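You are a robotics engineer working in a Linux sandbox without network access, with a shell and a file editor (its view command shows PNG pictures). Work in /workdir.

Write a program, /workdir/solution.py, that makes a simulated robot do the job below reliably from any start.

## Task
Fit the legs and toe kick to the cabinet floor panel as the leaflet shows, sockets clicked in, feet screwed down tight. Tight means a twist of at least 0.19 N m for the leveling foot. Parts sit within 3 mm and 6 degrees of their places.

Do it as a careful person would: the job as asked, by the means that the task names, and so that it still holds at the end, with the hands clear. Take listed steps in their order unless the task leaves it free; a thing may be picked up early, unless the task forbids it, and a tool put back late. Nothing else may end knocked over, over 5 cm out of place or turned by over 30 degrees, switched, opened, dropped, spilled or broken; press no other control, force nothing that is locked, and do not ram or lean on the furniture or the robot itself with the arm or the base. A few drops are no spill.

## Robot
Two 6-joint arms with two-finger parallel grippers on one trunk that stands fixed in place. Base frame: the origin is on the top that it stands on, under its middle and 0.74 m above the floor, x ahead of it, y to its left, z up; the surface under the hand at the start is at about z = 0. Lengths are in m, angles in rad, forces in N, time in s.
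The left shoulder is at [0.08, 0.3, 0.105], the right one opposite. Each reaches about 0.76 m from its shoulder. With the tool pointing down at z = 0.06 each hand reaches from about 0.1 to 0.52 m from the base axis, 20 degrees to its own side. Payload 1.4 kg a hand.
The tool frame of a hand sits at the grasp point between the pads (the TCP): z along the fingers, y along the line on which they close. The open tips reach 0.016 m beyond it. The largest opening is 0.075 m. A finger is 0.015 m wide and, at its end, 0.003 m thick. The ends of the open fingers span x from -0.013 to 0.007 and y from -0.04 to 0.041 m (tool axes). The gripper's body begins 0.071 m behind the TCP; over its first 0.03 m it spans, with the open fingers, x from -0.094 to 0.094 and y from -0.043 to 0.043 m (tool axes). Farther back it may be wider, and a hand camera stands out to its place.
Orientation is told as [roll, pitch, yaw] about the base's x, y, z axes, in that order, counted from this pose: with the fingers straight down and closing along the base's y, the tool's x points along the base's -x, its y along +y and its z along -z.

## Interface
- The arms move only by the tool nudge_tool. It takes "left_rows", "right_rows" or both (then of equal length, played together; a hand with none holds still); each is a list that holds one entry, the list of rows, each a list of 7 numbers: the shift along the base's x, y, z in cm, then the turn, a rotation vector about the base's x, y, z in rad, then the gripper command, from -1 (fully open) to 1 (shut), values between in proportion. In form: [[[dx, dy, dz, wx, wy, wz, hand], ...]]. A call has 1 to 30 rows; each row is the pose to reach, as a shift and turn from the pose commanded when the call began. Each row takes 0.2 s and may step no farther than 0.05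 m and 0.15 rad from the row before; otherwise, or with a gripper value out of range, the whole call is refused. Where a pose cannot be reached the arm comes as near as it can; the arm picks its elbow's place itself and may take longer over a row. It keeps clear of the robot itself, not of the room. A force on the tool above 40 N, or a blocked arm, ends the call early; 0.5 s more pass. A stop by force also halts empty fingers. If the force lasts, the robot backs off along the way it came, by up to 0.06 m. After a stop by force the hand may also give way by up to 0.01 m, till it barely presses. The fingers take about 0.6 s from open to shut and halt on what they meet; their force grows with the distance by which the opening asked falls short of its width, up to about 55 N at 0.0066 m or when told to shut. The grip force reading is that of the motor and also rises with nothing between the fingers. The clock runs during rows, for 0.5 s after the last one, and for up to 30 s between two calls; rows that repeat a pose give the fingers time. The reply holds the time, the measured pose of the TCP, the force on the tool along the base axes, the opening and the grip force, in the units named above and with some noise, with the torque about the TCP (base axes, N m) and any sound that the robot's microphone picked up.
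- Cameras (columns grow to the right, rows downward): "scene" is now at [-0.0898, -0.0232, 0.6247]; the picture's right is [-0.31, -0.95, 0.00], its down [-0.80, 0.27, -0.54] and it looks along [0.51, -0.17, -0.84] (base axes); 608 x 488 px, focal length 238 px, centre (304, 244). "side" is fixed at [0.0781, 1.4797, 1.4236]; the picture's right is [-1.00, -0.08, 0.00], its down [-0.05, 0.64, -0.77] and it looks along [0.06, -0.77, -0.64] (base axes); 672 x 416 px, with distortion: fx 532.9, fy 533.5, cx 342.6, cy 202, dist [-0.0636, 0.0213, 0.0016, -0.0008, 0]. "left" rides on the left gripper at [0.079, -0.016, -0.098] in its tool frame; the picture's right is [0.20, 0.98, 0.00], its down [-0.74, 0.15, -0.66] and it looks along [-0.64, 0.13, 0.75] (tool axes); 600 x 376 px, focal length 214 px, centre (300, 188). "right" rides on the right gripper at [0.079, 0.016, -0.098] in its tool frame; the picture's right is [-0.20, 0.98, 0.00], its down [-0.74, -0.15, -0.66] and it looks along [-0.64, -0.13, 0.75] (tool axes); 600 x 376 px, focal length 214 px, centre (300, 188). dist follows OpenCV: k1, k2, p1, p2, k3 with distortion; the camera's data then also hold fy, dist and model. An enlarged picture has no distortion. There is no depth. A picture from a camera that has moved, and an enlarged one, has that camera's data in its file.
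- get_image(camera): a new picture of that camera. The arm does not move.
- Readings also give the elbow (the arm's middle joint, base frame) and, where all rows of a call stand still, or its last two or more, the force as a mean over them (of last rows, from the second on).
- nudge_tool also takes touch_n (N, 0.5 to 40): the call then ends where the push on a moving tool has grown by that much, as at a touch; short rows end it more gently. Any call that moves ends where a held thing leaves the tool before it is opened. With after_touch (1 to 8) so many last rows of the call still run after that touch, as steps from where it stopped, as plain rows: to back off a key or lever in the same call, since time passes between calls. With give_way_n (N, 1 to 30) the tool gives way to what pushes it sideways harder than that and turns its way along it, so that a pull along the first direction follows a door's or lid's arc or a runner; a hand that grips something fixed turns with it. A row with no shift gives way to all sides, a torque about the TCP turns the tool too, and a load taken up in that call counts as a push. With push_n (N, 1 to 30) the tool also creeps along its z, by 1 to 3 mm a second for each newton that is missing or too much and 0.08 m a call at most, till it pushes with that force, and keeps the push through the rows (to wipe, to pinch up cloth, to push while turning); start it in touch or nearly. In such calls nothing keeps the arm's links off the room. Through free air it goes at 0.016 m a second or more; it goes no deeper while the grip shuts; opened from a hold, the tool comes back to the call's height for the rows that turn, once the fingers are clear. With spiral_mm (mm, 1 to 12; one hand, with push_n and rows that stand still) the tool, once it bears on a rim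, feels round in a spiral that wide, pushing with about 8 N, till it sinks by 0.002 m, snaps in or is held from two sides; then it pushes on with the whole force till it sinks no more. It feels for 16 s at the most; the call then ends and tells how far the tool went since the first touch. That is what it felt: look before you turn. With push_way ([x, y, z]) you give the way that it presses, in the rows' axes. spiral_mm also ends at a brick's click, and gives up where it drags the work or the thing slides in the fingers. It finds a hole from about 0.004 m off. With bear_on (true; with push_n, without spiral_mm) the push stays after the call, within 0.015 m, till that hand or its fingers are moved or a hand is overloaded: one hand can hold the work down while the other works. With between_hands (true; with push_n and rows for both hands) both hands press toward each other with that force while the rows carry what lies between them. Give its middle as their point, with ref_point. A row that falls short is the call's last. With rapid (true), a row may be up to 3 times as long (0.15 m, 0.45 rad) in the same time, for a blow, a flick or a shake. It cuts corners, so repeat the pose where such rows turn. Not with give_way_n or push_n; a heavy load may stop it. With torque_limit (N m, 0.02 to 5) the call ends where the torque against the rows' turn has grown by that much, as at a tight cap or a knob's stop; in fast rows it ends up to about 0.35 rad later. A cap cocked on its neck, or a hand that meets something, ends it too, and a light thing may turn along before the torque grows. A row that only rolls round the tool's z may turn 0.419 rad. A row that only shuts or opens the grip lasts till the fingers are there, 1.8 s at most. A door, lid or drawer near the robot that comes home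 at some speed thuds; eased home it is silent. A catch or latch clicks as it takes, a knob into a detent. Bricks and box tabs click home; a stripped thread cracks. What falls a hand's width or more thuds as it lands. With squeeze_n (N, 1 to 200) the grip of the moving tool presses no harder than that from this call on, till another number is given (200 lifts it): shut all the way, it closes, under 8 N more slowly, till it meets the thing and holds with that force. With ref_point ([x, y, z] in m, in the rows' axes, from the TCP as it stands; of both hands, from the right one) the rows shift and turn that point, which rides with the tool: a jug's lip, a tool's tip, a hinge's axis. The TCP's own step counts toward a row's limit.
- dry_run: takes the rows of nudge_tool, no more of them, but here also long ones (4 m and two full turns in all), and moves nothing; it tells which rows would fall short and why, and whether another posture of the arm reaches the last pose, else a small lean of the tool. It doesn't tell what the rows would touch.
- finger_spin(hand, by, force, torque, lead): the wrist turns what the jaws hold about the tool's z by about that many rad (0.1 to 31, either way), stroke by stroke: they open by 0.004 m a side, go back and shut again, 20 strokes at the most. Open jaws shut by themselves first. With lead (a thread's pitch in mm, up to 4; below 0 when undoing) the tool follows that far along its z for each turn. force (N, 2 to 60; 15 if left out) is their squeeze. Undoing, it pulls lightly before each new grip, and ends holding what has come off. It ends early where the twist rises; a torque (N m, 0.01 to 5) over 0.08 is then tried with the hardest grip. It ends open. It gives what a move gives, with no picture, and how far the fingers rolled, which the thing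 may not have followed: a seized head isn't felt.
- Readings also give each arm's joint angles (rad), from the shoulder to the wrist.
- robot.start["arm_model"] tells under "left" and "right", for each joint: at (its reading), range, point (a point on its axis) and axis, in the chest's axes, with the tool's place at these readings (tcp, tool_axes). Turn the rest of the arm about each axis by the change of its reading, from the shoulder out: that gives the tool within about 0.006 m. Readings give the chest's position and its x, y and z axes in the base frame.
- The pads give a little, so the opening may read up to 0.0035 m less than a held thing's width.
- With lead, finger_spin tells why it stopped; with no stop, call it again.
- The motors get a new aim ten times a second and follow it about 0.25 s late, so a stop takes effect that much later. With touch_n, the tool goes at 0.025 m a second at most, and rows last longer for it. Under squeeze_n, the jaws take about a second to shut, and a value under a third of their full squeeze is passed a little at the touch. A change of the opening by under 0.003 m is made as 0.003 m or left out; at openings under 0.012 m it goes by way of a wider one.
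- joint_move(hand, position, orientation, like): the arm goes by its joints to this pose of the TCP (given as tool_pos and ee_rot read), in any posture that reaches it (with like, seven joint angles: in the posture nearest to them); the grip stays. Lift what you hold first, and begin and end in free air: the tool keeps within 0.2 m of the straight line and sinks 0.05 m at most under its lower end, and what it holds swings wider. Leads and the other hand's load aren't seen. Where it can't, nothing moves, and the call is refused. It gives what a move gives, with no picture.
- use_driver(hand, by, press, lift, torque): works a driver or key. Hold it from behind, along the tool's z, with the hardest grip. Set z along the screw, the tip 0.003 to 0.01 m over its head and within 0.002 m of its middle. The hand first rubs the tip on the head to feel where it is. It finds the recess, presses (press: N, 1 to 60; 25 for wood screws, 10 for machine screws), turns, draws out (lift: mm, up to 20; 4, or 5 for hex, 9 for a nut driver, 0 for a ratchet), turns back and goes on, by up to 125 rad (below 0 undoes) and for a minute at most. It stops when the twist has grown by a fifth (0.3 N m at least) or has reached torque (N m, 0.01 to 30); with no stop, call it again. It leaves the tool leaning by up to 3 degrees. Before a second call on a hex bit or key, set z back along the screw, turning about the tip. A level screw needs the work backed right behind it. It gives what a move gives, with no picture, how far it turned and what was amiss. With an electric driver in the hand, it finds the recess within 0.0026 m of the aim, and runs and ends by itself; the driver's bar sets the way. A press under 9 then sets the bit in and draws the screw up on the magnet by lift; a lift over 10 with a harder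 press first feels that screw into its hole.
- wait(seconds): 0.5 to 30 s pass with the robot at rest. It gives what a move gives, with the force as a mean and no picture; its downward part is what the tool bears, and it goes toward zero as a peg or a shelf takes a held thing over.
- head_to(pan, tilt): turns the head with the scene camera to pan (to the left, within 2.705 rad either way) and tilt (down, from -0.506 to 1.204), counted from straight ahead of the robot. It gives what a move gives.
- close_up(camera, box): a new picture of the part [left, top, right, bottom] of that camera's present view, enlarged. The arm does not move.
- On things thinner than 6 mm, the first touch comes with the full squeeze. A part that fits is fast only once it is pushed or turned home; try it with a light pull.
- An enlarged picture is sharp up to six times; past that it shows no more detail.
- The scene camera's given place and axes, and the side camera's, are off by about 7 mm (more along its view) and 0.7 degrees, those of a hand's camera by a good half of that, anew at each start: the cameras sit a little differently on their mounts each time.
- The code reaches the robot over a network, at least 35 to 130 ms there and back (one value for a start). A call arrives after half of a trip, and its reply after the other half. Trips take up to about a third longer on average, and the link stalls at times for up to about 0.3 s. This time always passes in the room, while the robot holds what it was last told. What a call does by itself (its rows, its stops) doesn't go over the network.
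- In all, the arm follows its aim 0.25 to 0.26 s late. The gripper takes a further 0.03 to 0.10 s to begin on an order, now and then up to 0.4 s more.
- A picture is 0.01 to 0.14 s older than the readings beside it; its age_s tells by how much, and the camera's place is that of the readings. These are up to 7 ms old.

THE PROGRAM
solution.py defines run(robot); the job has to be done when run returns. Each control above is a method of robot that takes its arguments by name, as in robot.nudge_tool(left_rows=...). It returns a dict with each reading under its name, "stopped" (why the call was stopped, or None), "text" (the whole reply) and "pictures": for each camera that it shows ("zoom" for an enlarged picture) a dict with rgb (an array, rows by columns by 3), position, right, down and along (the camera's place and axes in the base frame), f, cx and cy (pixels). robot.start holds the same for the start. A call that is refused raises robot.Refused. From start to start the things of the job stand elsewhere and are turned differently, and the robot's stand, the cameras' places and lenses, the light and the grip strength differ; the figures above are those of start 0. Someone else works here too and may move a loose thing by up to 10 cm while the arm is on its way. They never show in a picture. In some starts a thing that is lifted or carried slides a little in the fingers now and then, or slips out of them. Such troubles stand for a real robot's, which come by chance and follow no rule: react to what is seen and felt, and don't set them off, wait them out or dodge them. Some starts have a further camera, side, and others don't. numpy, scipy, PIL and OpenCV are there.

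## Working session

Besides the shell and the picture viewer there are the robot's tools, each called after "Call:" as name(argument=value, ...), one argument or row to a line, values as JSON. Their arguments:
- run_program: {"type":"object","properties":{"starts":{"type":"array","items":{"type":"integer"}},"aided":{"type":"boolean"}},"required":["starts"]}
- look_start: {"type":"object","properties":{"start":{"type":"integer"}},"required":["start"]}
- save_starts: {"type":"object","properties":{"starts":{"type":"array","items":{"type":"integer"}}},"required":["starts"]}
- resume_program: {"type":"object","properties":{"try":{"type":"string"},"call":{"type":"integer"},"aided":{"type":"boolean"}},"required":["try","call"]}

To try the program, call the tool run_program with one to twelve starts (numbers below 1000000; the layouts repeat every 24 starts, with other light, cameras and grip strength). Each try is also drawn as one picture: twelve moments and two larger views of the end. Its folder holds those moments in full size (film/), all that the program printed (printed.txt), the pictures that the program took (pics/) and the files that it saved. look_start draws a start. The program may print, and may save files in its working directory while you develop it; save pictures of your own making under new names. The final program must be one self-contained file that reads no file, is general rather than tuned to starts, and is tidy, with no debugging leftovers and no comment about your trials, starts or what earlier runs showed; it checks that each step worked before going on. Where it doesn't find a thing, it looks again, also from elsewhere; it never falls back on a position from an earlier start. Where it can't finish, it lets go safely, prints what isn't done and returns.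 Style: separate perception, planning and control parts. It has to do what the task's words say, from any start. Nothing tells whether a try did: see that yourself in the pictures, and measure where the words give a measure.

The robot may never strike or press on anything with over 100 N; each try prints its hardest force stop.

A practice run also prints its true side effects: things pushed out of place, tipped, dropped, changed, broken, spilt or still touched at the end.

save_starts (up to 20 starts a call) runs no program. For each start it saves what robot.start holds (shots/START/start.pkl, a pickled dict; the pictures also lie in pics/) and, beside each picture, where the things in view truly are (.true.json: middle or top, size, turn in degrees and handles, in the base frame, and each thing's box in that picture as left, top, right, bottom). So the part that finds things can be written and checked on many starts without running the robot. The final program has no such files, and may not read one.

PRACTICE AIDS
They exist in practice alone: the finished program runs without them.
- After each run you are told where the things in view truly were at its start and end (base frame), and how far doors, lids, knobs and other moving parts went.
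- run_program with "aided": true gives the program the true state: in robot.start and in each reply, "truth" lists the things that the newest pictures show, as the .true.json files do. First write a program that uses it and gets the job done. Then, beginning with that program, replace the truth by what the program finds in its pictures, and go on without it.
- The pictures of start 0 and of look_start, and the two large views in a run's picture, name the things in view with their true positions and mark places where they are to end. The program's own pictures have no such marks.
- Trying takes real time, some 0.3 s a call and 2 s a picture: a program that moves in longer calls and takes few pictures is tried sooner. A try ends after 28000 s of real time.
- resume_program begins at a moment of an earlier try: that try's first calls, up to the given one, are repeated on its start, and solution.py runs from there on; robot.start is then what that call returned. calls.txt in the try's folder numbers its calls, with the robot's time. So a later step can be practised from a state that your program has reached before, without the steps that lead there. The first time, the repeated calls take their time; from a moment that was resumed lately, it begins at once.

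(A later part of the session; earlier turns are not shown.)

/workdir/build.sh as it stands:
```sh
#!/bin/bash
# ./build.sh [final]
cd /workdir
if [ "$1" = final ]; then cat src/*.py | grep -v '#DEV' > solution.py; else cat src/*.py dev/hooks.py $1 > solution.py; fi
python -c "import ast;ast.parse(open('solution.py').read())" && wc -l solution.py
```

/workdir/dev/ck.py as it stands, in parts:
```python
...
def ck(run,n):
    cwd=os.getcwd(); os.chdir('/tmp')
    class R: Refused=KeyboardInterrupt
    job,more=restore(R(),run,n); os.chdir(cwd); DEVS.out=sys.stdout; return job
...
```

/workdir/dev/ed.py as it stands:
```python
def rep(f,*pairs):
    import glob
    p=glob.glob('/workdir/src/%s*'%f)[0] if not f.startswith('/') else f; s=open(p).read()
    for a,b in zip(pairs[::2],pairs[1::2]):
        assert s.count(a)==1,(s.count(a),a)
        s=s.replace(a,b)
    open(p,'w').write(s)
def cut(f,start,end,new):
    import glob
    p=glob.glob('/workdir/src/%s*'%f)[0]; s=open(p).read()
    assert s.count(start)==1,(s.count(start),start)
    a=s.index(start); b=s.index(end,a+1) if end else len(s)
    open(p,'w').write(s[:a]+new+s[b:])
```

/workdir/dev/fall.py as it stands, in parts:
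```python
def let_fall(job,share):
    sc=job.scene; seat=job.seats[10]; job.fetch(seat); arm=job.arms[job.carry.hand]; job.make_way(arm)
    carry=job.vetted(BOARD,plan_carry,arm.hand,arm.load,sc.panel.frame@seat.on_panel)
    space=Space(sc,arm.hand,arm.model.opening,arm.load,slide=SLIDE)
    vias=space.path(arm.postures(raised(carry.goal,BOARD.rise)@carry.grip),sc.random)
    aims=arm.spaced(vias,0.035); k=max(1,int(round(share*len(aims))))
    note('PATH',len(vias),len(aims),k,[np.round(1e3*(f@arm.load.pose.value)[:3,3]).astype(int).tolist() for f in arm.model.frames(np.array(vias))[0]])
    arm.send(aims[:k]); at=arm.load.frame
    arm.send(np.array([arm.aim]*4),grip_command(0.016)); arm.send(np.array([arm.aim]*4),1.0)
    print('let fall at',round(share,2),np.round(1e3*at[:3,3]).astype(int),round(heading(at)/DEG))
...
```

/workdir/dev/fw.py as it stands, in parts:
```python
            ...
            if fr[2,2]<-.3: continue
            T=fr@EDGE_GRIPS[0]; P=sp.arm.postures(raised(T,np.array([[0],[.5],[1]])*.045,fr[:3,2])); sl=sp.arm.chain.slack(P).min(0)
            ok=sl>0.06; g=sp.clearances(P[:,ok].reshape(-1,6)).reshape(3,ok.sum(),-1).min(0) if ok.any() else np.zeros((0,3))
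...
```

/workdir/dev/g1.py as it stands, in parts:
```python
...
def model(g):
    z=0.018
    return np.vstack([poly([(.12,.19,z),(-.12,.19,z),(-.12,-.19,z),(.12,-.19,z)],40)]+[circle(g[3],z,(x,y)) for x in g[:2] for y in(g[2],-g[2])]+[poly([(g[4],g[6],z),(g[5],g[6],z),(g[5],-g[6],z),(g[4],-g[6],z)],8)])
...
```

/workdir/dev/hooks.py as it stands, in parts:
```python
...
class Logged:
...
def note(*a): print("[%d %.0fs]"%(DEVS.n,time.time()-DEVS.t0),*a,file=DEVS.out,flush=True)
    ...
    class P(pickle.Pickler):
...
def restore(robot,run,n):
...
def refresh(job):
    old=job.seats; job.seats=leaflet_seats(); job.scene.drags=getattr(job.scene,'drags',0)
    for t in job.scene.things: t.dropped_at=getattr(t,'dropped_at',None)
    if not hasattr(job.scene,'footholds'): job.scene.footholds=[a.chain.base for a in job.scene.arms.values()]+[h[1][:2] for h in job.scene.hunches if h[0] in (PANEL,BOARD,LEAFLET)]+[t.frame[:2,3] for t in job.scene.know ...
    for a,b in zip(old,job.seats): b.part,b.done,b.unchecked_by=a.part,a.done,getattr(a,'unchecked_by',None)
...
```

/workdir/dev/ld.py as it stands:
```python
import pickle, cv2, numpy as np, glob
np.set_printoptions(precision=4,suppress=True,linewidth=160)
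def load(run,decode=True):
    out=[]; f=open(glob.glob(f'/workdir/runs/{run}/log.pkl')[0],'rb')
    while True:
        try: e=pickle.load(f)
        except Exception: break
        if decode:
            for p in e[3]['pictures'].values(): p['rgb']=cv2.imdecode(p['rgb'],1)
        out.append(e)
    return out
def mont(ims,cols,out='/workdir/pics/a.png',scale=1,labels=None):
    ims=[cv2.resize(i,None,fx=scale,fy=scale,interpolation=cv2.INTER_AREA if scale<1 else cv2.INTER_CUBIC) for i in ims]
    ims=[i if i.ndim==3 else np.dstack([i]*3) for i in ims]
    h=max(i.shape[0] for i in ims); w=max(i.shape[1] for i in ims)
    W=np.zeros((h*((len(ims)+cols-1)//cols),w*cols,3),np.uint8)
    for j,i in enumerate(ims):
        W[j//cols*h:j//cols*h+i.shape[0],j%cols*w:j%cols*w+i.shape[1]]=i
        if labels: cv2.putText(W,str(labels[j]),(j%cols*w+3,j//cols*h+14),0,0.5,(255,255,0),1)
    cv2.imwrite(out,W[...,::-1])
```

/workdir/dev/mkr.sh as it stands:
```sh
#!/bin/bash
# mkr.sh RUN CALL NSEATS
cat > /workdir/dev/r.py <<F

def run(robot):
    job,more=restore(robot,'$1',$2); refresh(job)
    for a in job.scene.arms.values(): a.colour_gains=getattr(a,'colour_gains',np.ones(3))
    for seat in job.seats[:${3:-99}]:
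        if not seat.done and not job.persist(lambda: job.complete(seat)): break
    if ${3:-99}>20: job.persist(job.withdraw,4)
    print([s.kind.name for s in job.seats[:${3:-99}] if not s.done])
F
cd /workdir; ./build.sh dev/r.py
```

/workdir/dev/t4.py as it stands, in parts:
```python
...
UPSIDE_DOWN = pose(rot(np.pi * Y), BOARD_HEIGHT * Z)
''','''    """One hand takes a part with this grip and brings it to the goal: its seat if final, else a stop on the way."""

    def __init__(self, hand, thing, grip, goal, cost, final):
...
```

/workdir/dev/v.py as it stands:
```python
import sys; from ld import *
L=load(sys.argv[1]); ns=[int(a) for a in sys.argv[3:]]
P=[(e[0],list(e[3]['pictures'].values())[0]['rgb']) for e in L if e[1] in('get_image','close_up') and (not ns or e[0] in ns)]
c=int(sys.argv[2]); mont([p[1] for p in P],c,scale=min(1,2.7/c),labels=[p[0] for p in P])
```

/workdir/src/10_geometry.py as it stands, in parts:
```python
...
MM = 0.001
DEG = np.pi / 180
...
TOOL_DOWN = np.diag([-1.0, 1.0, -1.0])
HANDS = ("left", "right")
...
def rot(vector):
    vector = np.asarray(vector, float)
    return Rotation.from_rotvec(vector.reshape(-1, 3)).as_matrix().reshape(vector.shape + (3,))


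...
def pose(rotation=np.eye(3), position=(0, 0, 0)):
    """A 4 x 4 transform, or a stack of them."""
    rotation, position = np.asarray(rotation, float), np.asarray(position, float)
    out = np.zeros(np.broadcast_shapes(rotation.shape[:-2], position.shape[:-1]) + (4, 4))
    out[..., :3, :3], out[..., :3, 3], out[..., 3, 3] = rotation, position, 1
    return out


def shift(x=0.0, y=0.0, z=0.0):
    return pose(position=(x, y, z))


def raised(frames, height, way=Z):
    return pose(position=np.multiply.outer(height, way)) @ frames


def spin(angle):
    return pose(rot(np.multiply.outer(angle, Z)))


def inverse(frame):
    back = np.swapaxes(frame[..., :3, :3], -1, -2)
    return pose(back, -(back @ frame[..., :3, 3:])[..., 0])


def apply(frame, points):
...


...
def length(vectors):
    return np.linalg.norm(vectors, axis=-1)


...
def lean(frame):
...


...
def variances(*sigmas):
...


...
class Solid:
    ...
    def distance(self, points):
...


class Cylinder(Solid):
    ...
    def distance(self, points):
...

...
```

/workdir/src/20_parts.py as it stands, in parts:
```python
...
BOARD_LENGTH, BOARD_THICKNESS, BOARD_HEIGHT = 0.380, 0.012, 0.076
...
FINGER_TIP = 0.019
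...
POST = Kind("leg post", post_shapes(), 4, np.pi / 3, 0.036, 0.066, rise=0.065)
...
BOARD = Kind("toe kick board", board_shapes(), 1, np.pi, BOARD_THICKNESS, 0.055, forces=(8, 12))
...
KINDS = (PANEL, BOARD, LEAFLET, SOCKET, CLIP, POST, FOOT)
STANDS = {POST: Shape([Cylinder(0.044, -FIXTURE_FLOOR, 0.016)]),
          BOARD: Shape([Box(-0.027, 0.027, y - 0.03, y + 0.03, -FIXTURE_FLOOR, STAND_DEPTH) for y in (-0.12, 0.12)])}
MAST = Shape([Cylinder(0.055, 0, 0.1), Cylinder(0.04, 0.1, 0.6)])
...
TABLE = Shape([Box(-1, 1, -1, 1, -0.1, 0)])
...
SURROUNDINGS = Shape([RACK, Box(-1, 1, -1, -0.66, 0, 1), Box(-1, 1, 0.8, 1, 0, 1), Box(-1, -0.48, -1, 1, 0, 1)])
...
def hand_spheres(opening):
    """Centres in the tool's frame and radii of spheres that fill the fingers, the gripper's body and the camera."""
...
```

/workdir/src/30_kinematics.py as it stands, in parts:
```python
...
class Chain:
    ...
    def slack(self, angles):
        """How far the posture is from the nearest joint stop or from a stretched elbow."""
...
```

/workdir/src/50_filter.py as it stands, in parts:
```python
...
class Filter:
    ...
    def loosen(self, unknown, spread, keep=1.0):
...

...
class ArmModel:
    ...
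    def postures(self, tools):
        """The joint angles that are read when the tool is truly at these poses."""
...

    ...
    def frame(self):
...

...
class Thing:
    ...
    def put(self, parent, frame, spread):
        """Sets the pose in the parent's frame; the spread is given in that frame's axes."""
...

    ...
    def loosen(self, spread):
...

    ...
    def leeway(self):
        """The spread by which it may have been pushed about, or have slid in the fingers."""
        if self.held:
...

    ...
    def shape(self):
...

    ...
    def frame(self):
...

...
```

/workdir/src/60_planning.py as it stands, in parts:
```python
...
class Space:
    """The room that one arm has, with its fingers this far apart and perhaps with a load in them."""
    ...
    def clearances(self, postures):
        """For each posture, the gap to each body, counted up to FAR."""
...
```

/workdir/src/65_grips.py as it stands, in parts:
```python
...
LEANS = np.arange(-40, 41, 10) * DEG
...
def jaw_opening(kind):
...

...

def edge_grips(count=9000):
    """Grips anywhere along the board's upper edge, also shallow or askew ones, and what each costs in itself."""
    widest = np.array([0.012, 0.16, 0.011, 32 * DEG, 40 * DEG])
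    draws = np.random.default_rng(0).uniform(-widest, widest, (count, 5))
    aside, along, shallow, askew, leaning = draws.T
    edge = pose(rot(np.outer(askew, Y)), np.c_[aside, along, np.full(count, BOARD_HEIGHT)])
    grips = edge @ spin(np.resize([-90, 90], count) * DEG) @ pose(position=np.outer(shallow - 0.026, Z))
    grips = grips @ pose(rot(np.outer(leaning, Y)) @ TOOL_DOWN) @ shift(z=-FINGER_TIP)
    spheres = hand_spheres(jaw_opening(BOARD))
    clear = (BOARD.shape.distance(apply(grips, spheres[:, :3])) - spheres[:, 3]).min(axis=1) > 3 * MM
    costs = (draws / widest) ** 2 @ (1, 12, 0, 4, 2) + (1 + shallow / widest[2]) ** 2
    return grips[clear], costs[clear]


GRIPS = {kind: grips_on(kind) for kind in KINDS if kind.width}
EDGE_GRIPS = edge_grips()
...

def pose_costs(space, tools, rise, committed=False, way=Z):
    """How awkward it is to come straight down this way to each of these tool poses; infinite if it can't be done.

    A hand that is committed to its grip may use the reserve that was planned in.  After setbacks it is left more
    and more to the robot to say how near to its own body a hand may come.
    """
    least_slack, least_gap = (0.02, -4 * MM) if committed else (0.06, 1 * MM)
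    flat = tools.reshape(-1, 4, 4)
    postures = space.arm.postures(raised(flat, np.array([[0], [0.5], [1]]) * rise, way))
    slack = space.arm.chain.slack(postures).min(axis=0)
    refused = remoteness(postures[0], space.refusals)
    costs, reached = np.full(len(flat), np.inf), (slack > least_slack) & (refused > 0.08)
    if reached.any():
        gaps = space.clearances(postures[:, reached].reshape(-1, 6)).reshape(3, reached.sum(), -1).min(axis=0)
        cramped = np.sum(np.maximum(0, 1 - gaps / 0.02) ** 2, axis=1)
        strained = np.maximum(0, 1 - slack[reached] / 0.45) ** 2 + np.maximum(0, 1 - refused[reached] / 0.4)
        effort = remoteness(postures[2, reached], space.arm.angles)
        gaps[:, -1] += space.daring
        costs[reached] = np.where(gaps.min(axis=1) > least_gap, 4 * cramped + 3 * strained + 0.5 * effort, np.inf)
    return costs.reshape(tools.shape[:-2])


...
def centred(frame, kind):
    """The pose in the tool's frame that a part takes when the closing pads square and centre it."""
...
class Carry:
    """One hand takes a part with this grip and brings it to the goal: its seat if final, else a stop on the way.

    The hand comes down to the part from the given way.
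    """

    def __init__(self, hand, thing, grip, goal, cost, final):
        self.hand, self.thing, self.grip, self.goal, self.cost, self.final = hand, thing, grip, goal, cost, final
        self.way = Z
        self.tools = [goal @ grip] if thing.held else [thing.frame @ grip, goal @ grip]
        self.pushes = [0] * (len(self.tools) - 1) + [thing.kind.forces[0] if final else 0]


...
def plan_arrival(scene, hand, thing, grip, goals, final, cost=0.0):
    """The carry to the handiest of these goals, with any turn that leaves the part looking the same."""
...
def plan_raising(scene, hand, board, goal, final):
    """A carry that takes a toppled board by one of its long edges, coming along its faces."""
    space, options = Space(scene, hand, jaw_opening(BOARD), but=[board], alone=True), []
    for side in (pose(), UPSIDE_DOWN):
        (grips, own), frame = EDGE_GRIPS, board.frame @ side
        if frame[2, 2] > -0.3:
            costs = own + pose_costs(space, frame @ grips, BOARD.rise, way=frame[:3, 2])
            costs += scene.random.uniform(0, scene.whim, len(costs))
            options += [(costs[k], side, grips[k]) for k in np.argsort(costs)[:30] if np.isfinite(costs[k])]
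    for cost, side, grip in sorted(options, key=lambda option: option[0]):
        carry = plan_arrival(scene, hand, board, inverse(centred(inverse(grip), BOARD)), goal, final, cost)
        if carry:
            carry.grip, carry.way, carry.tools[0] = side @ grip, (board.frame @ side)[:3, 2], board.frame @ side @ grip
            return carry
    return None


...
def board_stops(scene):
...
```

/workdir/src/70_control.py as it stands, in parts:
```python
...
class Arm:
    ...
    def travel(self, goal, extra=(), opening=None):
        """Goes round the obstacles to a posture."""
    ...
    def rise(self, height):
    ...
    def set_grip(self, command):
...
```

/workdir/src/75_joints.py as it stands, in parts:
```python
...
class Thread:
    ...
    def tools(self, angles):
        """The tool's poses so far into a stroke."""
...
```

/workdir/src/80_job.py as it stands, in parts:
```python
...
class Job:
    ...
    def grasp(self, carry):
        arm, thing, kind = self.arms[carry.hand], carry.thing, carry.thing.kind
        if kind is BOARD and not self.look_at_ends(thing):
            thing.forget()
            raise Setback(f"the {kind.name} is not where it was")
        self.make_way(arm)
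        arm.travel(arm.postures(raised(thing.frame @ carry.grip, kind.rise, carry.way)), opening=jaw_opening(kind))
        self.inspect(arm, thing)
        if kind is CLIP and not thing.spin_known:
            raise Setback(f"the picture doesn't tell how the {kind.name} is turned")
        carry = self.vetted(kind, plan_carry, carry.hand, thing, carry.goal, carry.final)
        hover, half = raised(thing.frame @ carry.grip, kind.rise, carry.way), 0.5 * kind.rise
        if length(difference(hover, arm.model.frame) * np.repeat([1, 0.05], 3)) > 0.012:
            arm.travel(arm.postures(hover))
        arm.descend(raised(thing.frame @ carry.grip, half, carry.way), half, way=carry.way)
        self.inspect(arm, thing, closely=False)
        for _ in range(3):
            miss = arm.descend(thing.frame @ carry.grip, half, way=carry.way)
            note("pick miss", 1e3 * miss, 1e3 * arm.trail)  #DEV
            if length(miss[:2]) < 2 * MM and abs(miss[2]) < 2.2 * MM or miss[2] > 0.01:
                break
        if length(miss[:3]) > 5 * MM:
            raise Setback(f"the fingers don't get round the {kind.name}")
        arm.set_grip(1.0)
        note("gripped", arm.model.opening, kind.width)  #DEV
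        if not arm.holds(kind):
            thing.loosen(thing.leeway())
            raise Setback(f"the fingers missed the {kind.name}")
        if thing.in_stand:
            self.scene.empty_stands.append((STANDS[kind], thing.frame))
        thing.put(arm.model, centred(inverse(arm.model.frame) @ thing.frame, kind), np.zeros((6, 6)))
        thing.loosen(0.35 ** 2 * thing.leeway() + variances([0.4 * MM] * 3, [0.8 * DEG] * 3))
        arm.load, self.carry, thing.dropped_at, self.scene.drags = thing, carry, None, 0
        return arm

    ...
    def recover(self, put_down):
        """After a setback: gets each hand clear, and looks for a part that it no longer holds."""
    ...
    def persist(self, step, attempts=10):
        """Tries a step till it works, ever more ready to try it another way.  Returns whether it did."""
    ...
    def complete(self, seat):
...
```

```bash
cd /workdir/dev; cat > x.py <<'E'
from ed import *
rep('10','''    return pose(position=np.multiply.outer(height, way)) @ frames
''','''    return pose(position=np.expand_dims(height, -1) * way) @ frames
''')
rep('65','''def pose_costs(space, tools, rise, committed=False, way=Z):
    """How awkward it is to come straight down this way to each of these tool poses; infinite if it can't be done.
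''','''def way_out(tools):
    """The steepest way up that slides the pads along themselves; straight up where the jaws are level."""
    way = Z - tools[..., 2:3, 1] * tools[..., :3, 1]
    return way / length(way)[..., None]


def pose_costs(space, tools, rise, committed=False):
    """How awkward it is to come down to each of these tool poses; infinite if it can't be done.
''','''np.array([[0], [0.5], [1]]) * rise, way))''','''np.array([[0], [0.5], [1]]) * rise, way_out(flat)))''',
'''    """One hand takes a part with this grip and brings it to the goal: its seat if final, else a stop on the way.

    The hand comes down to the part from the given way.
    """
''','''    """One hand takes a part with this grip and brings it to the goal: its seat if final, else a stop on the way."""
''','''        self.way = Z
''','',
'''BOARD.rise, way=frame[:3, 2])''','''BOARD.rise)''',
'''carry.grip, carry.way, carry.tools[0] = side @ grip, (board.frame @ side)[:3, 2], board.frame @ side @ grip''',
'''carry.grip, carry.tools[0] = side @ grip, board.frame @ side @ grip''')
rep('80','''        arm.travel(arm.postures(raised(thing.frame @ carry.grip, kind.rise, carry.way)), opening=jaw_opening(kind))
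''','''        way = way_out(thing.frame @ carry.grip) if thing.toppled else Z
        arm.travel(arm.postures(raised(thing.frame @ carry.grip, kind.rise, way)), opening=jaw_opening(kind))
''','''        hover, half = raised(thing.frame @ carry.grip, kind.rise, carry.way), 0.5 * kind.rise
''','''        way = way_out(thing.frame @ carry.grip) if thing.toppled else Z
        hover, half = raised(thing.frame @ carry.grip, kind.rise, way), 0.5 * kind.rise
''','''half, carry.way), half, way=carry.way)''','''half, way), half, way=way)''','''half, way=carry.way)''','''half, way=way)''')
E
python x.py; sed -i 's/np.array(\[\[0\],\[.5\],\[1\]\])\*.045,fr\[:3,2\])/np.array([[0],[.5],[1]])*.045,way_out(T))/' fw.py
cat > x.py <<'E'
from ck import *
job=ck('094_start240',490); sc=job.scene; b=sc.board; W=b.frame
print(b.known,lean(W)/DEG,np.round(W[:3,2],2),np.round(1e3*apply(W,[[0,-.19,.076],[0,.19,.076]])))
for h in HANDS:
    sp=Space(sc,h,0.036,but=[b],alone=True)
    names=[ {id(TABLE):'table',id(SURROUNDINGS):'sur',id(MAST):'mast',id(STANDS[BOARD]):'bstand',id(STANDS[POST]):'pstand'}.get(id(s)) or next((k.name for k in KINDS if s in (k.shape,k.probe)),'?') for s,f in sp.bodies]+['own']
    T=W@EDGE_GRIPS[0]; P=sp.arm.postures(raised(T,np.array([[0],[.5],[1]])*.045,way_out(T))); sl=sp.arm.chain.slack(P).min(0)
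    ok=sl>0.06; print(h,len(T),'reach',ok.sum())
    if not ok.any(): continue
    g=sp.clearances(P[:,ok].reshape(-1,6)).reshape(3,ok.sum(),-1)
    gm=g.min(0); o=np.argsort(-gm.min(1))[:8]; print('free',(gm.min(1)>.001).sum())
    for k in o:
        G=EDGE_GRIPS[0][ok][k]; print('  gap %.1f'%(1e3*gm[k].min()),names[gm[k].argmin()],'step',g[:,k].min(1).argmin(),'tip',np.round(1e3*apply(G,FINGER_TIP*Z)[0]),'askew %.0f'%(np.arccos(abs(G[0,1]))/DEG),'z',np.round(T[ok][k][:3,2],2),'slack %.2f'%sl[ok][k], 'arr', bool(plan_arrival(sc,h,b,inverse(centred(inverse(G),BOARD)),sc.panel.frame@job.seats[10].on_panel,True)), bool(plan_arrival(sc,h,b,inverse(centred(inverse(G),BOARD)),board_stops(sc)[0],False)))
E
python x.py
```

```text
True 72.38623633711474 [ 0.07 -0.95  0.3 ] [[117.  97.  30.]
 [496. 124.  30.]]
left 3818 reach 16
free 0
  gap -1.9 leg post step 1 tip [ 0. 33. 62.] askew 27 z [ 0.55  0.62 -0.56] slack 0.12 arr False True
  gap -4.1 leaflet step 0 tip [  2. 154.  51.] askew 24 z [ 0.48  0.67 -0.57] slack 0.11 arr False False
  gap -4.2 bstand step 0 tip [  3. 159.  61.] askew 30 z [ 0.52  0.6  -0.61] slack 0.28 arr False False
  gap -10.3 bstand step 0 tip [  1. -56.  56.] askew 29 z [ 0.47  0.62 -0.63] slack 0.08 arr False False
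  gap -10.3 leg post step 2 tip [  7. 159.  55.] askew 22 z [ 0.51  0.68 -0.54] slack 0.12 arr False False
  gap -10.5 leg post step 2 tip [ 2. 59. 59.] askew 29 z [ 0.52  0.61 -0.6 ] slack 0.18 arr False True
  gap -12.1 leg post step 0 tip [  1. -10.  57.] askew 31 z [ 0.45  0.61 -0.65] slack 0.07 arr False True
  gap -12.4 bstand step 0 tip [ 4. -5. 53.] askew 32 z [ 0.45  0.6  -0.66] slack 0.19 arr False False
right 3818 reach 2152
free 16
  gap 7.6 leaflet step 0 tip [ 2. 44. 60.] askew 31 z [-0.34  0.61 -0.72] slack 0.24 arr False False
  gap 7.6 leg post step 2 tip [-2.  3. 60.] askew 30 z [-0.49  0.57 -0.66] slack 0.06 arr True False
  gap 7.4 leg post step 2 tip [-0. -6. 57.] askew 30 z [-0.48  0.58 -0.66] slack 0.18 arr True False
  gap 6.9 leaflet step 0 tip [ -3. 115.  63.] askew 32 z [ 0.21  0.65 -0.73] slack 0.84 arr False False
  gap 6.8 table step 0 tip [  2. 111.  56.] askew 31 z [ 0.37  0.63 -0.68] slack 1.08 arr True False
  gap 6.4 leg post step 2 tip [ -2. 106.  60.] askew 28 z [ 0.25  0.69 -0.68] slack 1.02 arr False False
  gap 6.0 leg post step 1 tip [-0. 98. 59.] askew 29 z [ 0.09  0.69 -0.72] slack 0.83 arr False False
  gap 5.9 leg post step 2 tip [  -2. -153.   62.] askew 31 z [-0.03  0.66 -0.75] slack 0.30 arr False False
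```

```bash
cd /workdir/dev; cat > x.py <<'E'
from ed import *
cut('65','def edge_grips(','GRIPS = {kind','''def edge_grips():
    """Grips anywhere along the board's upper edge, also shallow or askew ones, and what each costs in itself."""
    ranges = np.linspace(-0.16, 0.16, 17), (0.016, 0.024), np.arange(-36, 37, 9) * DEG, (-np.pi / 2, np.pi / 2), LEANS
    along, depth, askew, turn, leaning = np.transpose(list(itertools.product(*ranges)))
    edge = pose(rot(np.outer(askew, Y)), np.outer(along, Y) + BOARD_HEIGHT * Z)
    tips = edge @ pose(position=np.outer(depth * np.tan(askew) / 2, X) - np.outer(depth, Z))
    grips = tips @ spin(turn) @ pose(rot(np.outer(leaning, Y)) @ TOOL_DOWN) @ shift(z=-FINGER_TIP)
    spheres = hand_spheres(jaw_opening(BOARD))
    gaps = (BOARD.shape.distance(apply(grips, spheres[:, :3])) - spheres[:, 3]).min(axis=1)
    costs = (along / 0.045) ** 2 + (0.024 / depth) ** 2 + (askew / (16 * DEG)) ** 2 + (leaning / (25 * DEG)) ** 2
    return grips[gaps > 3 * MM], costs[gaps > 3 * MM]


''')
rep('80','''        arm.set_grip(1.0)
        note("gripped"''','''        arm.set_grip(1.0)
        if thing.toppled:  # the jaws can square it only once it is off the table
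            grasped = inverse(arm.model.frame) @ thing.frame
            note("askew", arm.model.opening)  #DEV
            arm.rise(0.025)
        note("gripped"''')
E
python x.py; cat > x.py <<'E'
from ck import *
job=ck('094_start240',490); sc=job.scene; b=sc.board; W=b.frame
print(b.known,lean(W)/DEG,np.round(W[:3,2],2),np.round(1e3*apply(W,[[0,-.19,.076],[0,.19,.076]])))
G=EDGE_GRIPS[0]; print(len(G),np.unique(np.round(np.arccos(abs(G[:,0,1]))/DEG),return_counts=True))
for h in HANDS:
    sp=Space(sc,h,0.036,but=[b],alone=True)
    names=[ {id(TABLE):'table',id(SURROUNDINGS):'sur',id(MAST):'mast',id(STANDS[BOARD]):'bstand',id(STANDS[POST]):'pstand'}.get(id(s)) or next((k.name for k in KINDS if s in (k.shape,k.probe)),'?') for s,f in sp.bodies]+['own']
    T=W@EDGE_GRIPS[0]; P=sp.arm.postures(raised(T,np.array([[0],[.5],[1]])*.045,way_out(T))); sl=sp.arm.chain.slack(P).min(0)
    ok=sl>0.06; print(h,len(T),'reach',ok.sum())
    if not ok.any(): continue
    g=sp.clearances(P[:,ok].reshape(-1,6)).reshape(3,ok.sum(),-1)
    gm=g.min(0); o=np.argsort(-gm.min(1))[:8]; print('free',(gm.min(1)>.001).sum())
    for k in o:
        G=EDGE_GRIPS[0][ok][k]; print('  gap %.1f'%(1e3*gm[k].min()),names[gm[k].argmin()],'step',g[:,k].min(1).argmin(),'tip',np.round(1e3*apply(G,FINGER_TIP*Z)[0]),'askew %.0f'%(np.arccos(abs(G[0,1]))/DEG),'z',np.round(T[ok][k][:3,2],2),'slack %.2f'%sl[ok][k], 'arr', bool(plan_arrival(sc,h,b,inverse(centred(inverse(G),BOARD)),sc.panel.frame@job.seats[10].on_panel,True)), bool(plan_arrival(sc,h,b,inverse(centred(inverse(G),BOARD)),board_stops(sc)[0],False)))
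E
python x.py
```

```text
True 72.38623633711474 [ 0.07 -0.95  0.3 ] [[117.  97.  30.]
 [496. 124.  30.]]
4316 (array([ 0.,  9., 18., 27., 36.]), array([ 536, 1072, 1076, 1072,  560]))
left 4316 reach 88
free 16
  gap 7.3 table step 0 tip [  5. 100.  60.] askew 36 z [ 0.3   0.58 -0.76] slack 0.06 arr False True
  gap 7.1 bstand step 0 tip [ 5.  0. 60.] askew 36 z [ 0.3   0.58 -0.76] slack 0.07 arr False True
  gap 6.7 table step 0 tip [  5. 140.  60.] askew 36 z [ 0.46  0.55 -0.7 ] slack 0.30 arr False True
  gap 6.7 table step 0 tip [  5. 120.  60.] askew 36 z [ 0.46  0.55 -0.7 ] slack 0.30 arr False True
  gap 6.6 table step 0 tip [ 5. 40. 60.] askew 36 z [ 0.46  0.55 -0.7 ] slack 0.24 arr False True
  gap 6.6 table step 0 tip [ 5. 20. 60.] askew 36 z [ 0.46  0.55 -0.7 ] slack 0.22 arr False True
  gap 6.0 table step 0 tip [  5. 140.  60.] askew 36 z [ 0.61  0.5  -0.62] slack 0.60 arr False True
  gap 5.9 table step 0 tip [ 5. 40. 60.] askew 36 z [ 0.61  0.5  -0.62] slack 0.41 arr False True
right 4316 reach 2084
free 68
  gap 8.6 table step 0 tip [ 5. 80. 60.] askew 36 z [-0.04  0.59 -0.81] slack 0.56 arr False False
  gap 8.6 table step 0 tip [ 5. 60. 60.] askew 36 z [-0.04  0.59 -0.81] slack 0.63 arr False False
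  gap 8.6 table step 0 tip [ 5. 40. 60.] askew 36 z [-0.04  0.59 -0.81] slack 0.69 arr False False
  gap 8.6 table step 0 tip [ 5. 20. 60.] askew 36 z [-0.04  0.59 -0.81] slack 0.75 arr False False
  gap 8.6 table step 0 tip [ 5.  0. 60.] askew 36 z [-0.04  0.59 -0.81] slack 0.80 arr False False
  gap 8.5 table step 0 tip [   5. -100.   60.] askew 36 z [-0.04  0.59 -0.81] slack 0.14 arr False False
  gap 8.5 table step 0 tip [   5. -120.   60.] askew 36 z [-0.04  0.59 -0.81] slack 0.19 arr False False
  gap 8.5 table step 0 tip [   5. -140.   60.] askew 36 z [-0.04  0.59 -0.81] slack 0.25 arr False False
```

```bash
cd /workdir/dev; cat > x.py <<'E'
from ed import *
rep('80','''        if thing.toppled:  # the jaws can square it only once it is off the table
            grasped = inverse(arm.model.frame) @ thing.frame
''','''        held = centred(inverse(arm.model.frame) @ thing.frame, kind)
        if thing.toppled:  # the jaws can square it only once it is off the table
''','''        thing.put(arm.model, centred(inverse(arm.model.frame) @ thing.frame, kind), np.zeros((6, 6)))
        thing.loosen(0.35 ** 2 * thing.leeway() + variances([0.4 * MM] * 3, [0.8 * DEG] * 3))
''','''        unsure = 1.0 if thing.toppled else 0.35
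        thing.put(arm.model, held, np.zeros((6, 6)))
        thing.loosen(unsure ** 2 * thing.leeway() + variances([0.4 * MM] * 3, [0.8 * DEG] * 3))
''')
E
python x.py; cd ..; sed -n 150,219p src/50_filter.py; dev/mkr.sh 085_start240 467 11
```

```text
        per_joint = np.c_[np.cross(axes, tool[:3, 3] - joints), axes].T
        arm = Belief(tool)
        arm.slope[:, self.bends.span] = np.c_[per_joint, (per_joint * self.chain.weight_torques(self.angles))[:, 1:]]
        return self.base.belief() @ Belief(inverse(self.stand)) @ arm @ self.jitter.belief()

    def camera(self):
        return self.belief() @ self.mount.belief()


class Thing:
    """One part.  Its pose is kept relative to what carries it: the room, the panel or a hand."""

    def __init__(self, kind, estimate):
        self.kind, self.estimate, self.pose = kind, estimate, estimate.unknown()
        self.last_seen, self.dropped_at, self.sightings = None, None, 0
        self.forget()

    def put(self, parent, frame, spread):
        """Sets the pose in the parent's frame; the spread is given in that frame's axes."""
        self.parent, self.misses, self.in_stand = parent, 0, False
        self.estimate.reset(self.pose, frame, spread)

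    def forget(self):
        if self.known and (self.sightings > 2 or self.kind is BOARD):
            self.last_seen = self.frame[:3, 3] * (1, 1, 0)
        self.put(None, None, np.zeros((6, 6)))
        self.sightings = 0
        self.fitted, self.spin_known = False, self.kind not in (SOCKET, CLIP, POST)

    def loosen(self, spread):
        self.estimate.loosen(self.pose, spread)

    def loosen_lengthwise(self, distance):
        along = np.r_[self.pose.value[:3, 1], 0, 0, 0]
        self.loosen(np.outer(along, along) * distance ** 2)

    def leeway(self):
        """The spread by which it may have been pushed about, or have slid in the fingers."""
        if self.held:
            pivot = lever(self.pose.value[:3, 3] - PAD)
            return pivot @ variances(4 * MM, 0.4 * MM, 4 * MM, 1.2 * DEG, 7 * DEG, 4 * DEG) @ pivot.T
        rocking = (2 * MM, 1.5 * DEG, 1.5 * DEG) if self.fitted else (0.2 * MM, 0.1 * DEG, 0.1 * DEG)
        return variances(4 * MM, 4 * MM, rocking, (1.5 if self.shape.radius > 0.1 else 6) * DEG)

    @property
    def held(self):
        return isinstance(self.parent, ArmModel)

    @property
    def on_edge(self):
        return self.kind is CLIP and lean(self.frame) > 60 * DEG

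    @property
    def toppled(self):
        return self.kind is BOARD and not self.held and lean(self.frame) > BOARD_PLAY + 5 * DEG

    @property
    def known(self):
        return self.pose.value is not None and (self.parent is None or self.parent.known)

    @property
    def shape(self):
        return self.kind.shape if self.spin_known else self.kind.probe

    @property
    def frame(self):
        return self.pose.value if self.parent is None else self.parent.frame @ self.pose.value

    def belief(self):
        return self.pose.belief() if self.parent is None else self.parent.belief() @ self.pose.belief()
2851 solution.py
```

Call:
resume_program(
  try="085_start240",
  call=467,
  aided=true,
)

```text
start 240: the program ran to its end; ended at 919 s after 90 calls; force stops 0; side effects: none; picture: runs/095_start240/film.png
truly, at the start (base frame, m): leg post middle [0.21, -0.425, 0.057], turned -90.0 degrees; leg post middle [0.28, -0.425, 0.057], turned -90.0 degrees; leg post middle [0.35, -0.425, 0.057], turned -90.0 degrees; leg post middle [0.42, -0.425, 0.057], turned -90.0 degrees; kick board clip middle [0.378, 0.135, 0.015], turned -83.0 degrees; kick board clip middle [0.415, 0.277, 0.015], turned -80.0 degrees; toe kick board middle [0.365, 0.08, 0.042], turned 0.0 degrees; leg socket middle [0.184, 0.14, 0.019], turned -96.0 degrees; leveling foot middle [0.099, -0.442, 0.02], turned -119.0 degrees; leg socket middle [0.146, 0.218, 0.019], turned -83.0 degrees; leveling foot middle [0.138, -0.596, 0.02], turned -50.0 degrees; leg socket middle [0.268, 0.155, 0.019], turned -68.0 degrees; leveling foot middle [0.275, -0.509, 0.02], turned -80.0 degrees; leg socket middle [0.248, 0.296, 0.019], turned -22.0 degrees; leveling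 foot middle [0.387, -0.517, 0.02], turned -59.0 degrees; screw box middle [0.358, -0.891, 0.238], turned -86.0 degrees
truly, at the end (base frame, m): leg post middle [0.225, -0.305, 0.075], turned -91.0 degrees; leg post middle [0.225, -0.035, 0.075], turned -32.0 degrees; leg post middle [0.355, -0.304, 0.075], turned -90.0 degrees; leg post middle [0.355, -0.035, 0.075], turned -29.0 degrees; kick board clip middle [0.37, -0.305, 0.038], turned -90.0 degrees; kick board clip middle [0.37, -0.035, 0.038], turned -90.0 degrees; toe kick board middle [0.4, -0.169, 0.062], turned 90.0 degrees; leg socket middle [0.355, -0.305, 0.027], turned 150.0 degrees; leveling foot middle [0.099, -0.442, 0.02], turned -119.0 degrees; leg socket middle [0.225, -0.305, 0.027], turned -151.0 degrees; leveling foot middle [0.138, -0.596, 0.02], turned -50.0 degrees; leg socket middle [0.225, -0.035, 0.027], turned -92.0 degrees; leveling foot middle [0.275, -0.509, 0.02], turned -80.0 degrees; leg socket middle [0.355, -0.035, 0.027], turned -150.0 degrees; leveling foot middle [0.387, -0.517, 0.02], turned -59.0 degrees; cabinet floor panel middle [0.3, -0.17, 0.009], turned -90.0 degrees
Setback: the toe kick board doesn't sit in its place
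[]
```

```bash
cd /workdir; grep -n "askew\|gripped\|pick miss\|CARRY\|SETBACK\|FITTED\|aside\|lined\|pushed\|SHIFT" runs/095_start240/out.txt | cut -c1-190; grep -n -A14 "askew" runs/095_start240/out.txt | cut -c1-200 | head -30
```

```text
28:[472 18s] CARRY right toe kick board [0.3  0.18 0.01] [ 0.42 -0.16  0.03] True 11.623721816103867 [ -4.93 -51.3   94.06]
56:[486 42s] pick miss [-1.88 -2.86 -2.75 -1.19  1.65  1.1 ] [-1.54 -3.35  2.38  0.5   0.56  4.43]
58:[487 44s] pick miss [ -0.07  -0.78  -2.38 -11.2    6.15   2.18] [-1.58 -3.89  0.71 -5.1   3.64  5.52]
60:[488 46s] pick miss [-0.21  0.01  0.51 -0.95  2.79  0.  ] [-1.73 -3.88  1.07 -5.57  5.03  5.52]
62:[489 46s] askew 0.0118
64:[490 48s] gripped 0.0118 0.012
77:[497 71s]    aside True [52.42 -0.98 59.13] [-1.95  3.3  46.49] TRUE [ 0.2 13.  44. ] 178
98:[504 83s]    aside True [57.29  0.06 57.4 ] [ 0.44 -0.   32.47] TRUE [ 1.2 11.  31. ] 180
119:[511 103s]    pushed 8 [-1.28 -1.9   0.68 -4.54  6.28 -5.64] 
129:[514 106s]    aside True [47.91  0.16 65.43] [-0.76 11.65 -0.31] TRUE [-0.8 10.  -1. ] 180
138:[516 109s]    lined up [-0.87 12.05 -0.84 -4.98  6.49 -6.17] TRUE [-0.8 10.  -1. ] 180
147:[520 120s]    aside True [48.78  0.56 64.28] [-1.58 -1.13 -0.02] TRUE [ 0.2 -3.   0. ] 180
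154:[522 123s]    lined up [-0.61 -0.02 -0.48 -0.78  7.26 -3.81] TRUE [ 0.2 -3.   0. ] 180
177:[533 137s] FITTED toe kick board [-1.56 -3.54 -0.61 -1.54 55.09 -6.74] TRUE [ 1.2 -3.  -1. ] 176
178:[533 137s] SETBACK the toe kick board doesn't sit in its place 
180:[533 137s] SHIFT
201:[545 153s] pick miss [-0.3  -0.52  0.53  0.5  -3.99 -0.91] [ 0.28 -0.32  5.54  1.61 -8.99 -0.45]
203:[546 155s] gripped 0.0118 0.012
204:[546 155s]    lined up [-0.76 -4.04 -0.38 -1.76 46.42 -2.38] TRUE [ 0.2 -3.  -1. ] 178
207:[548 165s]    lined up [-0.45 -0.09 -0.21  0.04  8.89 -4.99] TRUE [-0.8  1.  -1. ] 180
228:[557 175s] FITTED toe kick board [-0.47 -0.03 -1.19 -1.35 53.88 -1.  ] TRUE [ 1.2  1.  -1. ] 177
62:[489 46s] askew 0.0118
63-[490 48s]   move right t 825.4 tool [322.1 129.8  68. ] lead [  3  47  39 -20  31 -29] F [-0.6, -0.1, -5.2] T [0.13, -0.14, 0.06] w 0.0118  
64-[490 48s] gripped 0.0118 0.012
65-[491 49s]   move right t 826.8 tool [315.7 118.5  85.1] lead [   3   19   58 -202    1   21] F [-0.7, -0.4, -7.5] T [0.02, -0.09, 0.1] w 0.0118  
66-[492 63s]   move right t 834.9 tool [335.2  73.6 256.9] lead [ 162 -138  899 -999  256  384] F [-1.9, 0.7, -3.3] T [-0.04, -0.07, -0.06] w 0.0118  
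67-[493 65s]   move right t 837.7 tool [408.5 -74.2 245.2] lead [ 222  123 -159 -140  -17 1689] F [5.7, 3.9, 3.1] T [0.03, 0.08, -0.12] w 0.0118  
68-[494 66s]   move right t 839.1 tool [ 414.4 -137.   149.6] lead [ 232 -104 -241  -32  246  219] F [2.8, 1.1, 1.4] T [-0.07, 0.17, -0.08] w 0.0118  
69-[495 69s]   move left t 842.1 tool [342.6 175.1 172.2] lead [-1346  -292    82   259    -4  -437] F [-0.1, 1.3, -0.1] T [0.05, 0.11, -0.11] w 0.0748  
70-[496 70s]     track floor panel q 0.68 n 113 s 26.2 d 0.42 [ 321 -153   -2] True err [21.  17.2 -2.5] yaw 1.5 tilt 0/0.4
71-[496 70s]     track kick board clip q 0.05 n 91 s 0.4 d 0.33 [373 -19  22] False err [18.4 15.1 -0.5] yaw 1.1 tilt 0/0.6
72-[496 70s]     track leg post q 0.07 n 128 s 7.4 d 0.33 [375 -20  21] False err [20.5 15.3 -0.8] yaw 0.6 tilt 0/0.1
73-[496 70s]     track toe kick board q 0.83 n 164 s 3.8 d 0.42 [ 419 -151   72] True err [19.1  7.4  2.7] yaw 1.5 tilt 178/2.6
74-[497 71s]     track leg post q 0.05 n 89 s 7.9 d 0.33 [375 -19  21] False err [20.2 15.6 -0.6] yaw 0.6 tilt 0/0.1
75-[497 71s]     track toe kick board q 0.84 n 113 s 0.8 d 0.42 [ 418 -152   72] True err [18.7  7.   3. ] yaw 1.4 tilt 178/2.7
76-[497 71s]    end -0.25 [0.96 0.39]
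```

```bash
cd /workdir; cd dev; python - <<'E'
from ld import *
L=load('095_start240')
print([(e[0],e[1][:3]) for e in L if e[1] in('get_image','close_up')])
E
python v.py 095_start240 3 476 477 496 497 529 555
```

```text
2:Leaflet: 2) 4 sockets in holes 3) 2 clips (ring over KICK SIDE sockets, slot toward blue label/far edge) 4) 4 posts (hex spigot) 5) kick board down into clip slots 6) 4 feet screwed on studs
8:panel frame (x toward kick side): holes x=-0.075,+0.055 y=+-0.135 r=.0173 ; blue label x .099-.119 y +-.1
[(469, 'get'), (472, 'get'), (474, 'get'), (475, 'clo'), (477, 'get'), (478, 'clo'), (482, 'get'), (483, 'clo'), (485, 'get'), (496, 'get'), (497, 'clo'), (498, 'get'), (499, 'clo'), (503, 'get'), (504, 'clo'), (505, 'get'), (506, 'clo'), (512, 'get'), (513, 'get'), (514, 'clo'), (515, 'get'), (516, 'clo'), (519, 'get'), (520, 'clo'), (521, 'get'), (522, 'clo'), (527, 'get'), (528, 'clo'), (531, 'get'), (532, 'get'), (533, 'clo'), (535, 'get'), (536, 'clo'), (538, 'get'), (539, 'clo'), (542, 'get'), (544, 'get'), (552, 'get'), (553, 'clo'), (556, 'get'), (557, 'clo')]
```

View /workdir/pics/a.png

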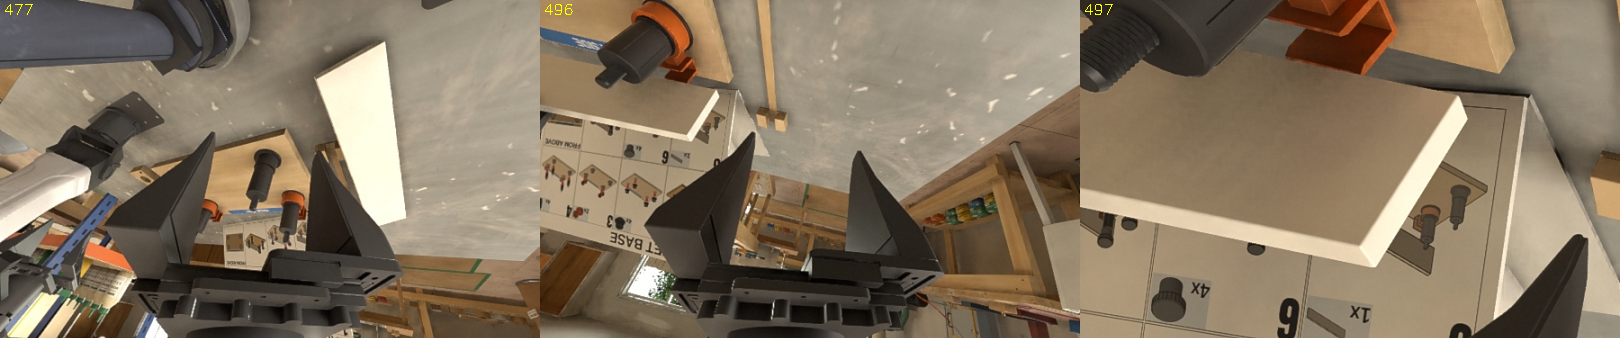

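```bash
cd /workdir; cat > dev/mkf.sh <<'E'
#!/bin/bash
cat > /workdir/dev/r.py <<F

def run(robot):
    job,more=restore(robot,'$1',$2); refresh(job)
    job.persist(lambda: job.recover(False),1)
    job.persist(lambda: job.complete(job.seats[10])); print(job.seats[10].done)
F
cd /workdir; ./build.sh dev/r.py
E
chmod +x dev/mkf.sh; cd dev; timeout 550 python fw.py 2>&1 | cut -c1-170; cd ..; dev/mkf.sh 086_start240 449
```

```text
085_start240 found 467 [14.  8.  1.] tilt 44/-1 up [ 0.09 -0.68  0.72] [[174, -13, 62], [548, 51, 77], [167, 39, 7], [541, 103, 22]]
    left [ 0.1 -0.7  0.7] reach 218 free 35 best gap 28.2 13 [ 5. 80. 60.]
    right [ 0.1 -0.7  0.7] reach 1536 free 212 best gap 28.3 13 [ 5. 80. 60.]
086_start240 found 455 [13.  8.  1.] tilt 47/47 up [ 0.29 -0.67  0.68] [[180, -32, 81], [536, 101, 59], [158, 19, 29], [513, 152, 7]]
    left [ 0.3 -0.7  0.7] reach 62 free 19 best gap 24.3 13 [ 5. 80. 60.]
    right [ 0.3 -0.7  0.7] reach 1176 free 175 best gap 31.0 13 [ 5. 60. 60.]
087_start240 found 460 [15. 11.  1.] tilt 45/46 up [0.7  0.11 0.7 ] [[535, -202, 58], [470, 173, 64], [482, -210, 5], [416, 164, 10]]
    left [0.7 0.1 0.7] reach 65 free 57 best gap 33.2 23 [  5. 160.  60.]
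    right [0.7 0.1 0.7] reach 0 free 0 best gap False False False
088_start240 found 457 [14.  7.  0.] tilt 91/91 up [-0.99  0.12 -0.01] [[297, 245, 7], [250, -130, 37], [372, 236, 8], [326, -140, 38]]
    left [-1.   0.1 -0. ] reach 561 free 0 best gap -4.6 3 [ 5. 20. 60.]
    left [ 1.  -0.1  0. ] reach 0 free 0 best gap False False False
    right [-1.   0.1 -0. ] reach 627 free 0 best gap -4.7 23 [ 5. 20. 60.]
    right [ 1.  -0.1  0. ] reach 0 free 0 best gap False False False
089_start240 found 462 [14.  8.  1.] tilt 52/51 up [ 0.11 -0.78  0.62] [[183, -19, 57], [557, 46, 70], [174, 40, 10], [549, 105, 23]]
    left [ 0.1 -0.8  0.6] reach 65 free 4 best gap 12.2 13 [ 5. 80. 60.]
    right [ 0.1 -0.8  0.6] reach 1519 free 146 best gap 18.0 10 [ 5. 60. 60.]
090_start240 not found
091_start240 found 463 [19.  5. -4.] tilt 89/87 up [-0.47  0.88  0.01] [[439, 203, 5], [104, 26, 37], [474, 135, 5], [139, -42, 36]]
    left [-0.5  0.9  0. ] reach 464 free 20 best gap 11.8 0 [  5. 160.  60.]
    left [ 0.5 -0.9 -0. ] reach 0 free 0 best gap False False False
    right [-0.5  0.9  0. ] reach 0 free 0 best gap False False False
    right [ 0.5 -0.9 -0. ] reach 659 free 6 best gap 10.9 0 [ -5. 160.  60.]
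092_start240 found 466 [17. 11.  4.] tilt 68/67 up [0.91 0.13 0.38] [[558, -406, 41], [506, -30, 36], [488, -416, 11], [437, -39, 7]]
    left [0.9 0.1 0.4] reach 0 free 0 best gap False False False
    right [0.9 0.1 0.4] reach 0 free 0 best gap False False False
093_start240 found 460 [16.  7.  1.] tilt 90/90 up [ 1.   -0.07  0.  ] [[328, -254, 25], [354, 125, 24], [253, -249, 25], [278, 130, 24]]
    left [ 1.  -0.1  0. ] reach 0 free 0 best gap False False False
    left [-1.   0.1 -0. ] reach 662 free 0 best gap -5.9 3 [ -4. 100.  60.]
    right [ 1.  -0.1  0. ] reach 0 free 0 best gap False False False
    right [-1.   0.1 -0. ] reach 563 free 0 best gap -3.8 23 [ -5. 100.  60.]
2848 solution.py
```

Call:
resume_program(
  try="086_start240",
  call=449,
  aided=true,
)

```text
start 240: the program ran to its end; ended at 867 s after 80 calls; force stops 0; side effects: none; picture: runs/096_start240/film.png
truly, at the start (base frame, m): leg post middle [0.21, -0.425, 0.057], turned -90.0 degrees; leg post middle [0.28, -0.425, 0.057], turned -90.0 degrees; leg post middle [0.35, -0.425, 0.057], turned -90.0 degrees; leg post middle [0.42, -0.425, 0.057], turned -90.0 degrees; kick board clip middle [0.378, 0.135, 0.015], turned -83.0 degrees; kick board clip middle [0.415, 0.277, 0.015], turned -80.0 degrees; toe kick board middle [0.365, 0.08, 0.042], turned 0.0 degrees; leg socket middle [0.184, 0.14, 0.019], turned -96.0 degrees; leveling foot middle [0.099, -0.442, 0.02], turned -119.0 degrees; leg socket middle [0.146, 0.218, 0.019], turned -83.0 degrees; leveling foot middle [0.138, -0.596, 0.02], turned -50.0 degrees; leg socket middle [0.268, 0.155, 0.019], turned -68.0 degrees; leveling foot middle [0.275, -0.509, 0.02], turned -80.0 degrees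; leg socket middle [0.248, 0.296, 0.019], turned -22.0 degrees; leveling foot middle [0.387, -0.517, 0.02], turned -59.0 degrees; screw box middle [0.358, -0.891, 0.238], turned -86.0 degrees
truly, at the end (base frame, m): leg post middle [0.225, -0.305, 0.075], turned -91.0 degrees; leg post middle [0.225, -0.036, 0.076], turned -32.0 degrees; leg post middle [0.355, -0.304, 0.075], turned -90.0 degrees; leg post middle [0.355, -0.035, 0.075], turned -29.0 degrees; kick board clip middle [0.37, -0.305, 0.038], turned -90.0 degrees; kick board clip middle [0.37, -0.035, 0.038], turned -90.0 degrees; toe kick board middle [0.399, -0.17, 0.062], turned 90.0 degrees; leg socket middle [0.355, -0.305, 0.027], turned 150.0 degrees; leveling foot middle [0.099, -0.442, 0.02], turned -119.0 degrees; leg socket middle [0.225, -0.305, 0.027], turned -151.0 degrees; leveling foot middle [0.138, -0.596, 0.02], turned -50.0 degrees; leg socket middle [0.225, -0.035, 0.028], turned -92.0 degrees; leveling foot middle [0.275, -0.509, 0.02], turned -80.0 degrees; leg socket middle [0.355, -0.035, 0.027], turned -150.0 degrees; leveling foot middle [0.387, -0.517, 0.02], turned -59.0 degrees; cabinet floor panel middle [0.3, -0.17, 0.009], turned -90.0 degrees
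True
```

```bash
cd /workdir; grep "askew\|gripped\|CARRY\|SETBACK\|FITTED\|aside" runs/096_start240/out.txt | cut -c1-150; dev/mkf.sh 091_start240 451
```

```text
[455 18s] CARRY right toe kick board [0.34 0.08 0.02] [ 0.42 -0.16  0.03] True 7.1185926000287765 [  1.59 -29.75  91.35]
[469 40s] askew 0.0118
[470 42s] gripped 0.0118 0.012
[480 93s]    aside True [76.15 -0.83 44.1 ] [-3.09  4.82 47.36] TRUE [-4.8  6.  48. ] 1
[487 109s]    aside True [73.29 -0.06 49.67] [-0.75  1.99 22.99] TRUE [-1.8  3.  23. ] 3
[497 134s]    aside True [72.96 -0.19 49.53] [-0.91  0.56 -0.93] TRUE [-0.8  0.  -1. ] 0
[503 146s]    aside True [72.8  -0.04 50.83] [-0.26  1.24  0.  ] TRUE [-1.8  2.   1. ] 0
[509 158s]    aside True [72.96 -0.01 51.46] [-0.61  0.72 -1.83] TRUE [-1.8  1.   0. ] 0
[515 171s]    aside True [72.78 -0.23 50.97] [0.06 0.22 1.5 ] TRUE [-0.8  0.   3. ] 0
[529 192s] FITTED toe kick board [-1.6  -0.04 -1.21 -1.46 52.11  3.04] TRUE [ 0.2  0.  -1. ] 4
2848 solution.py
```

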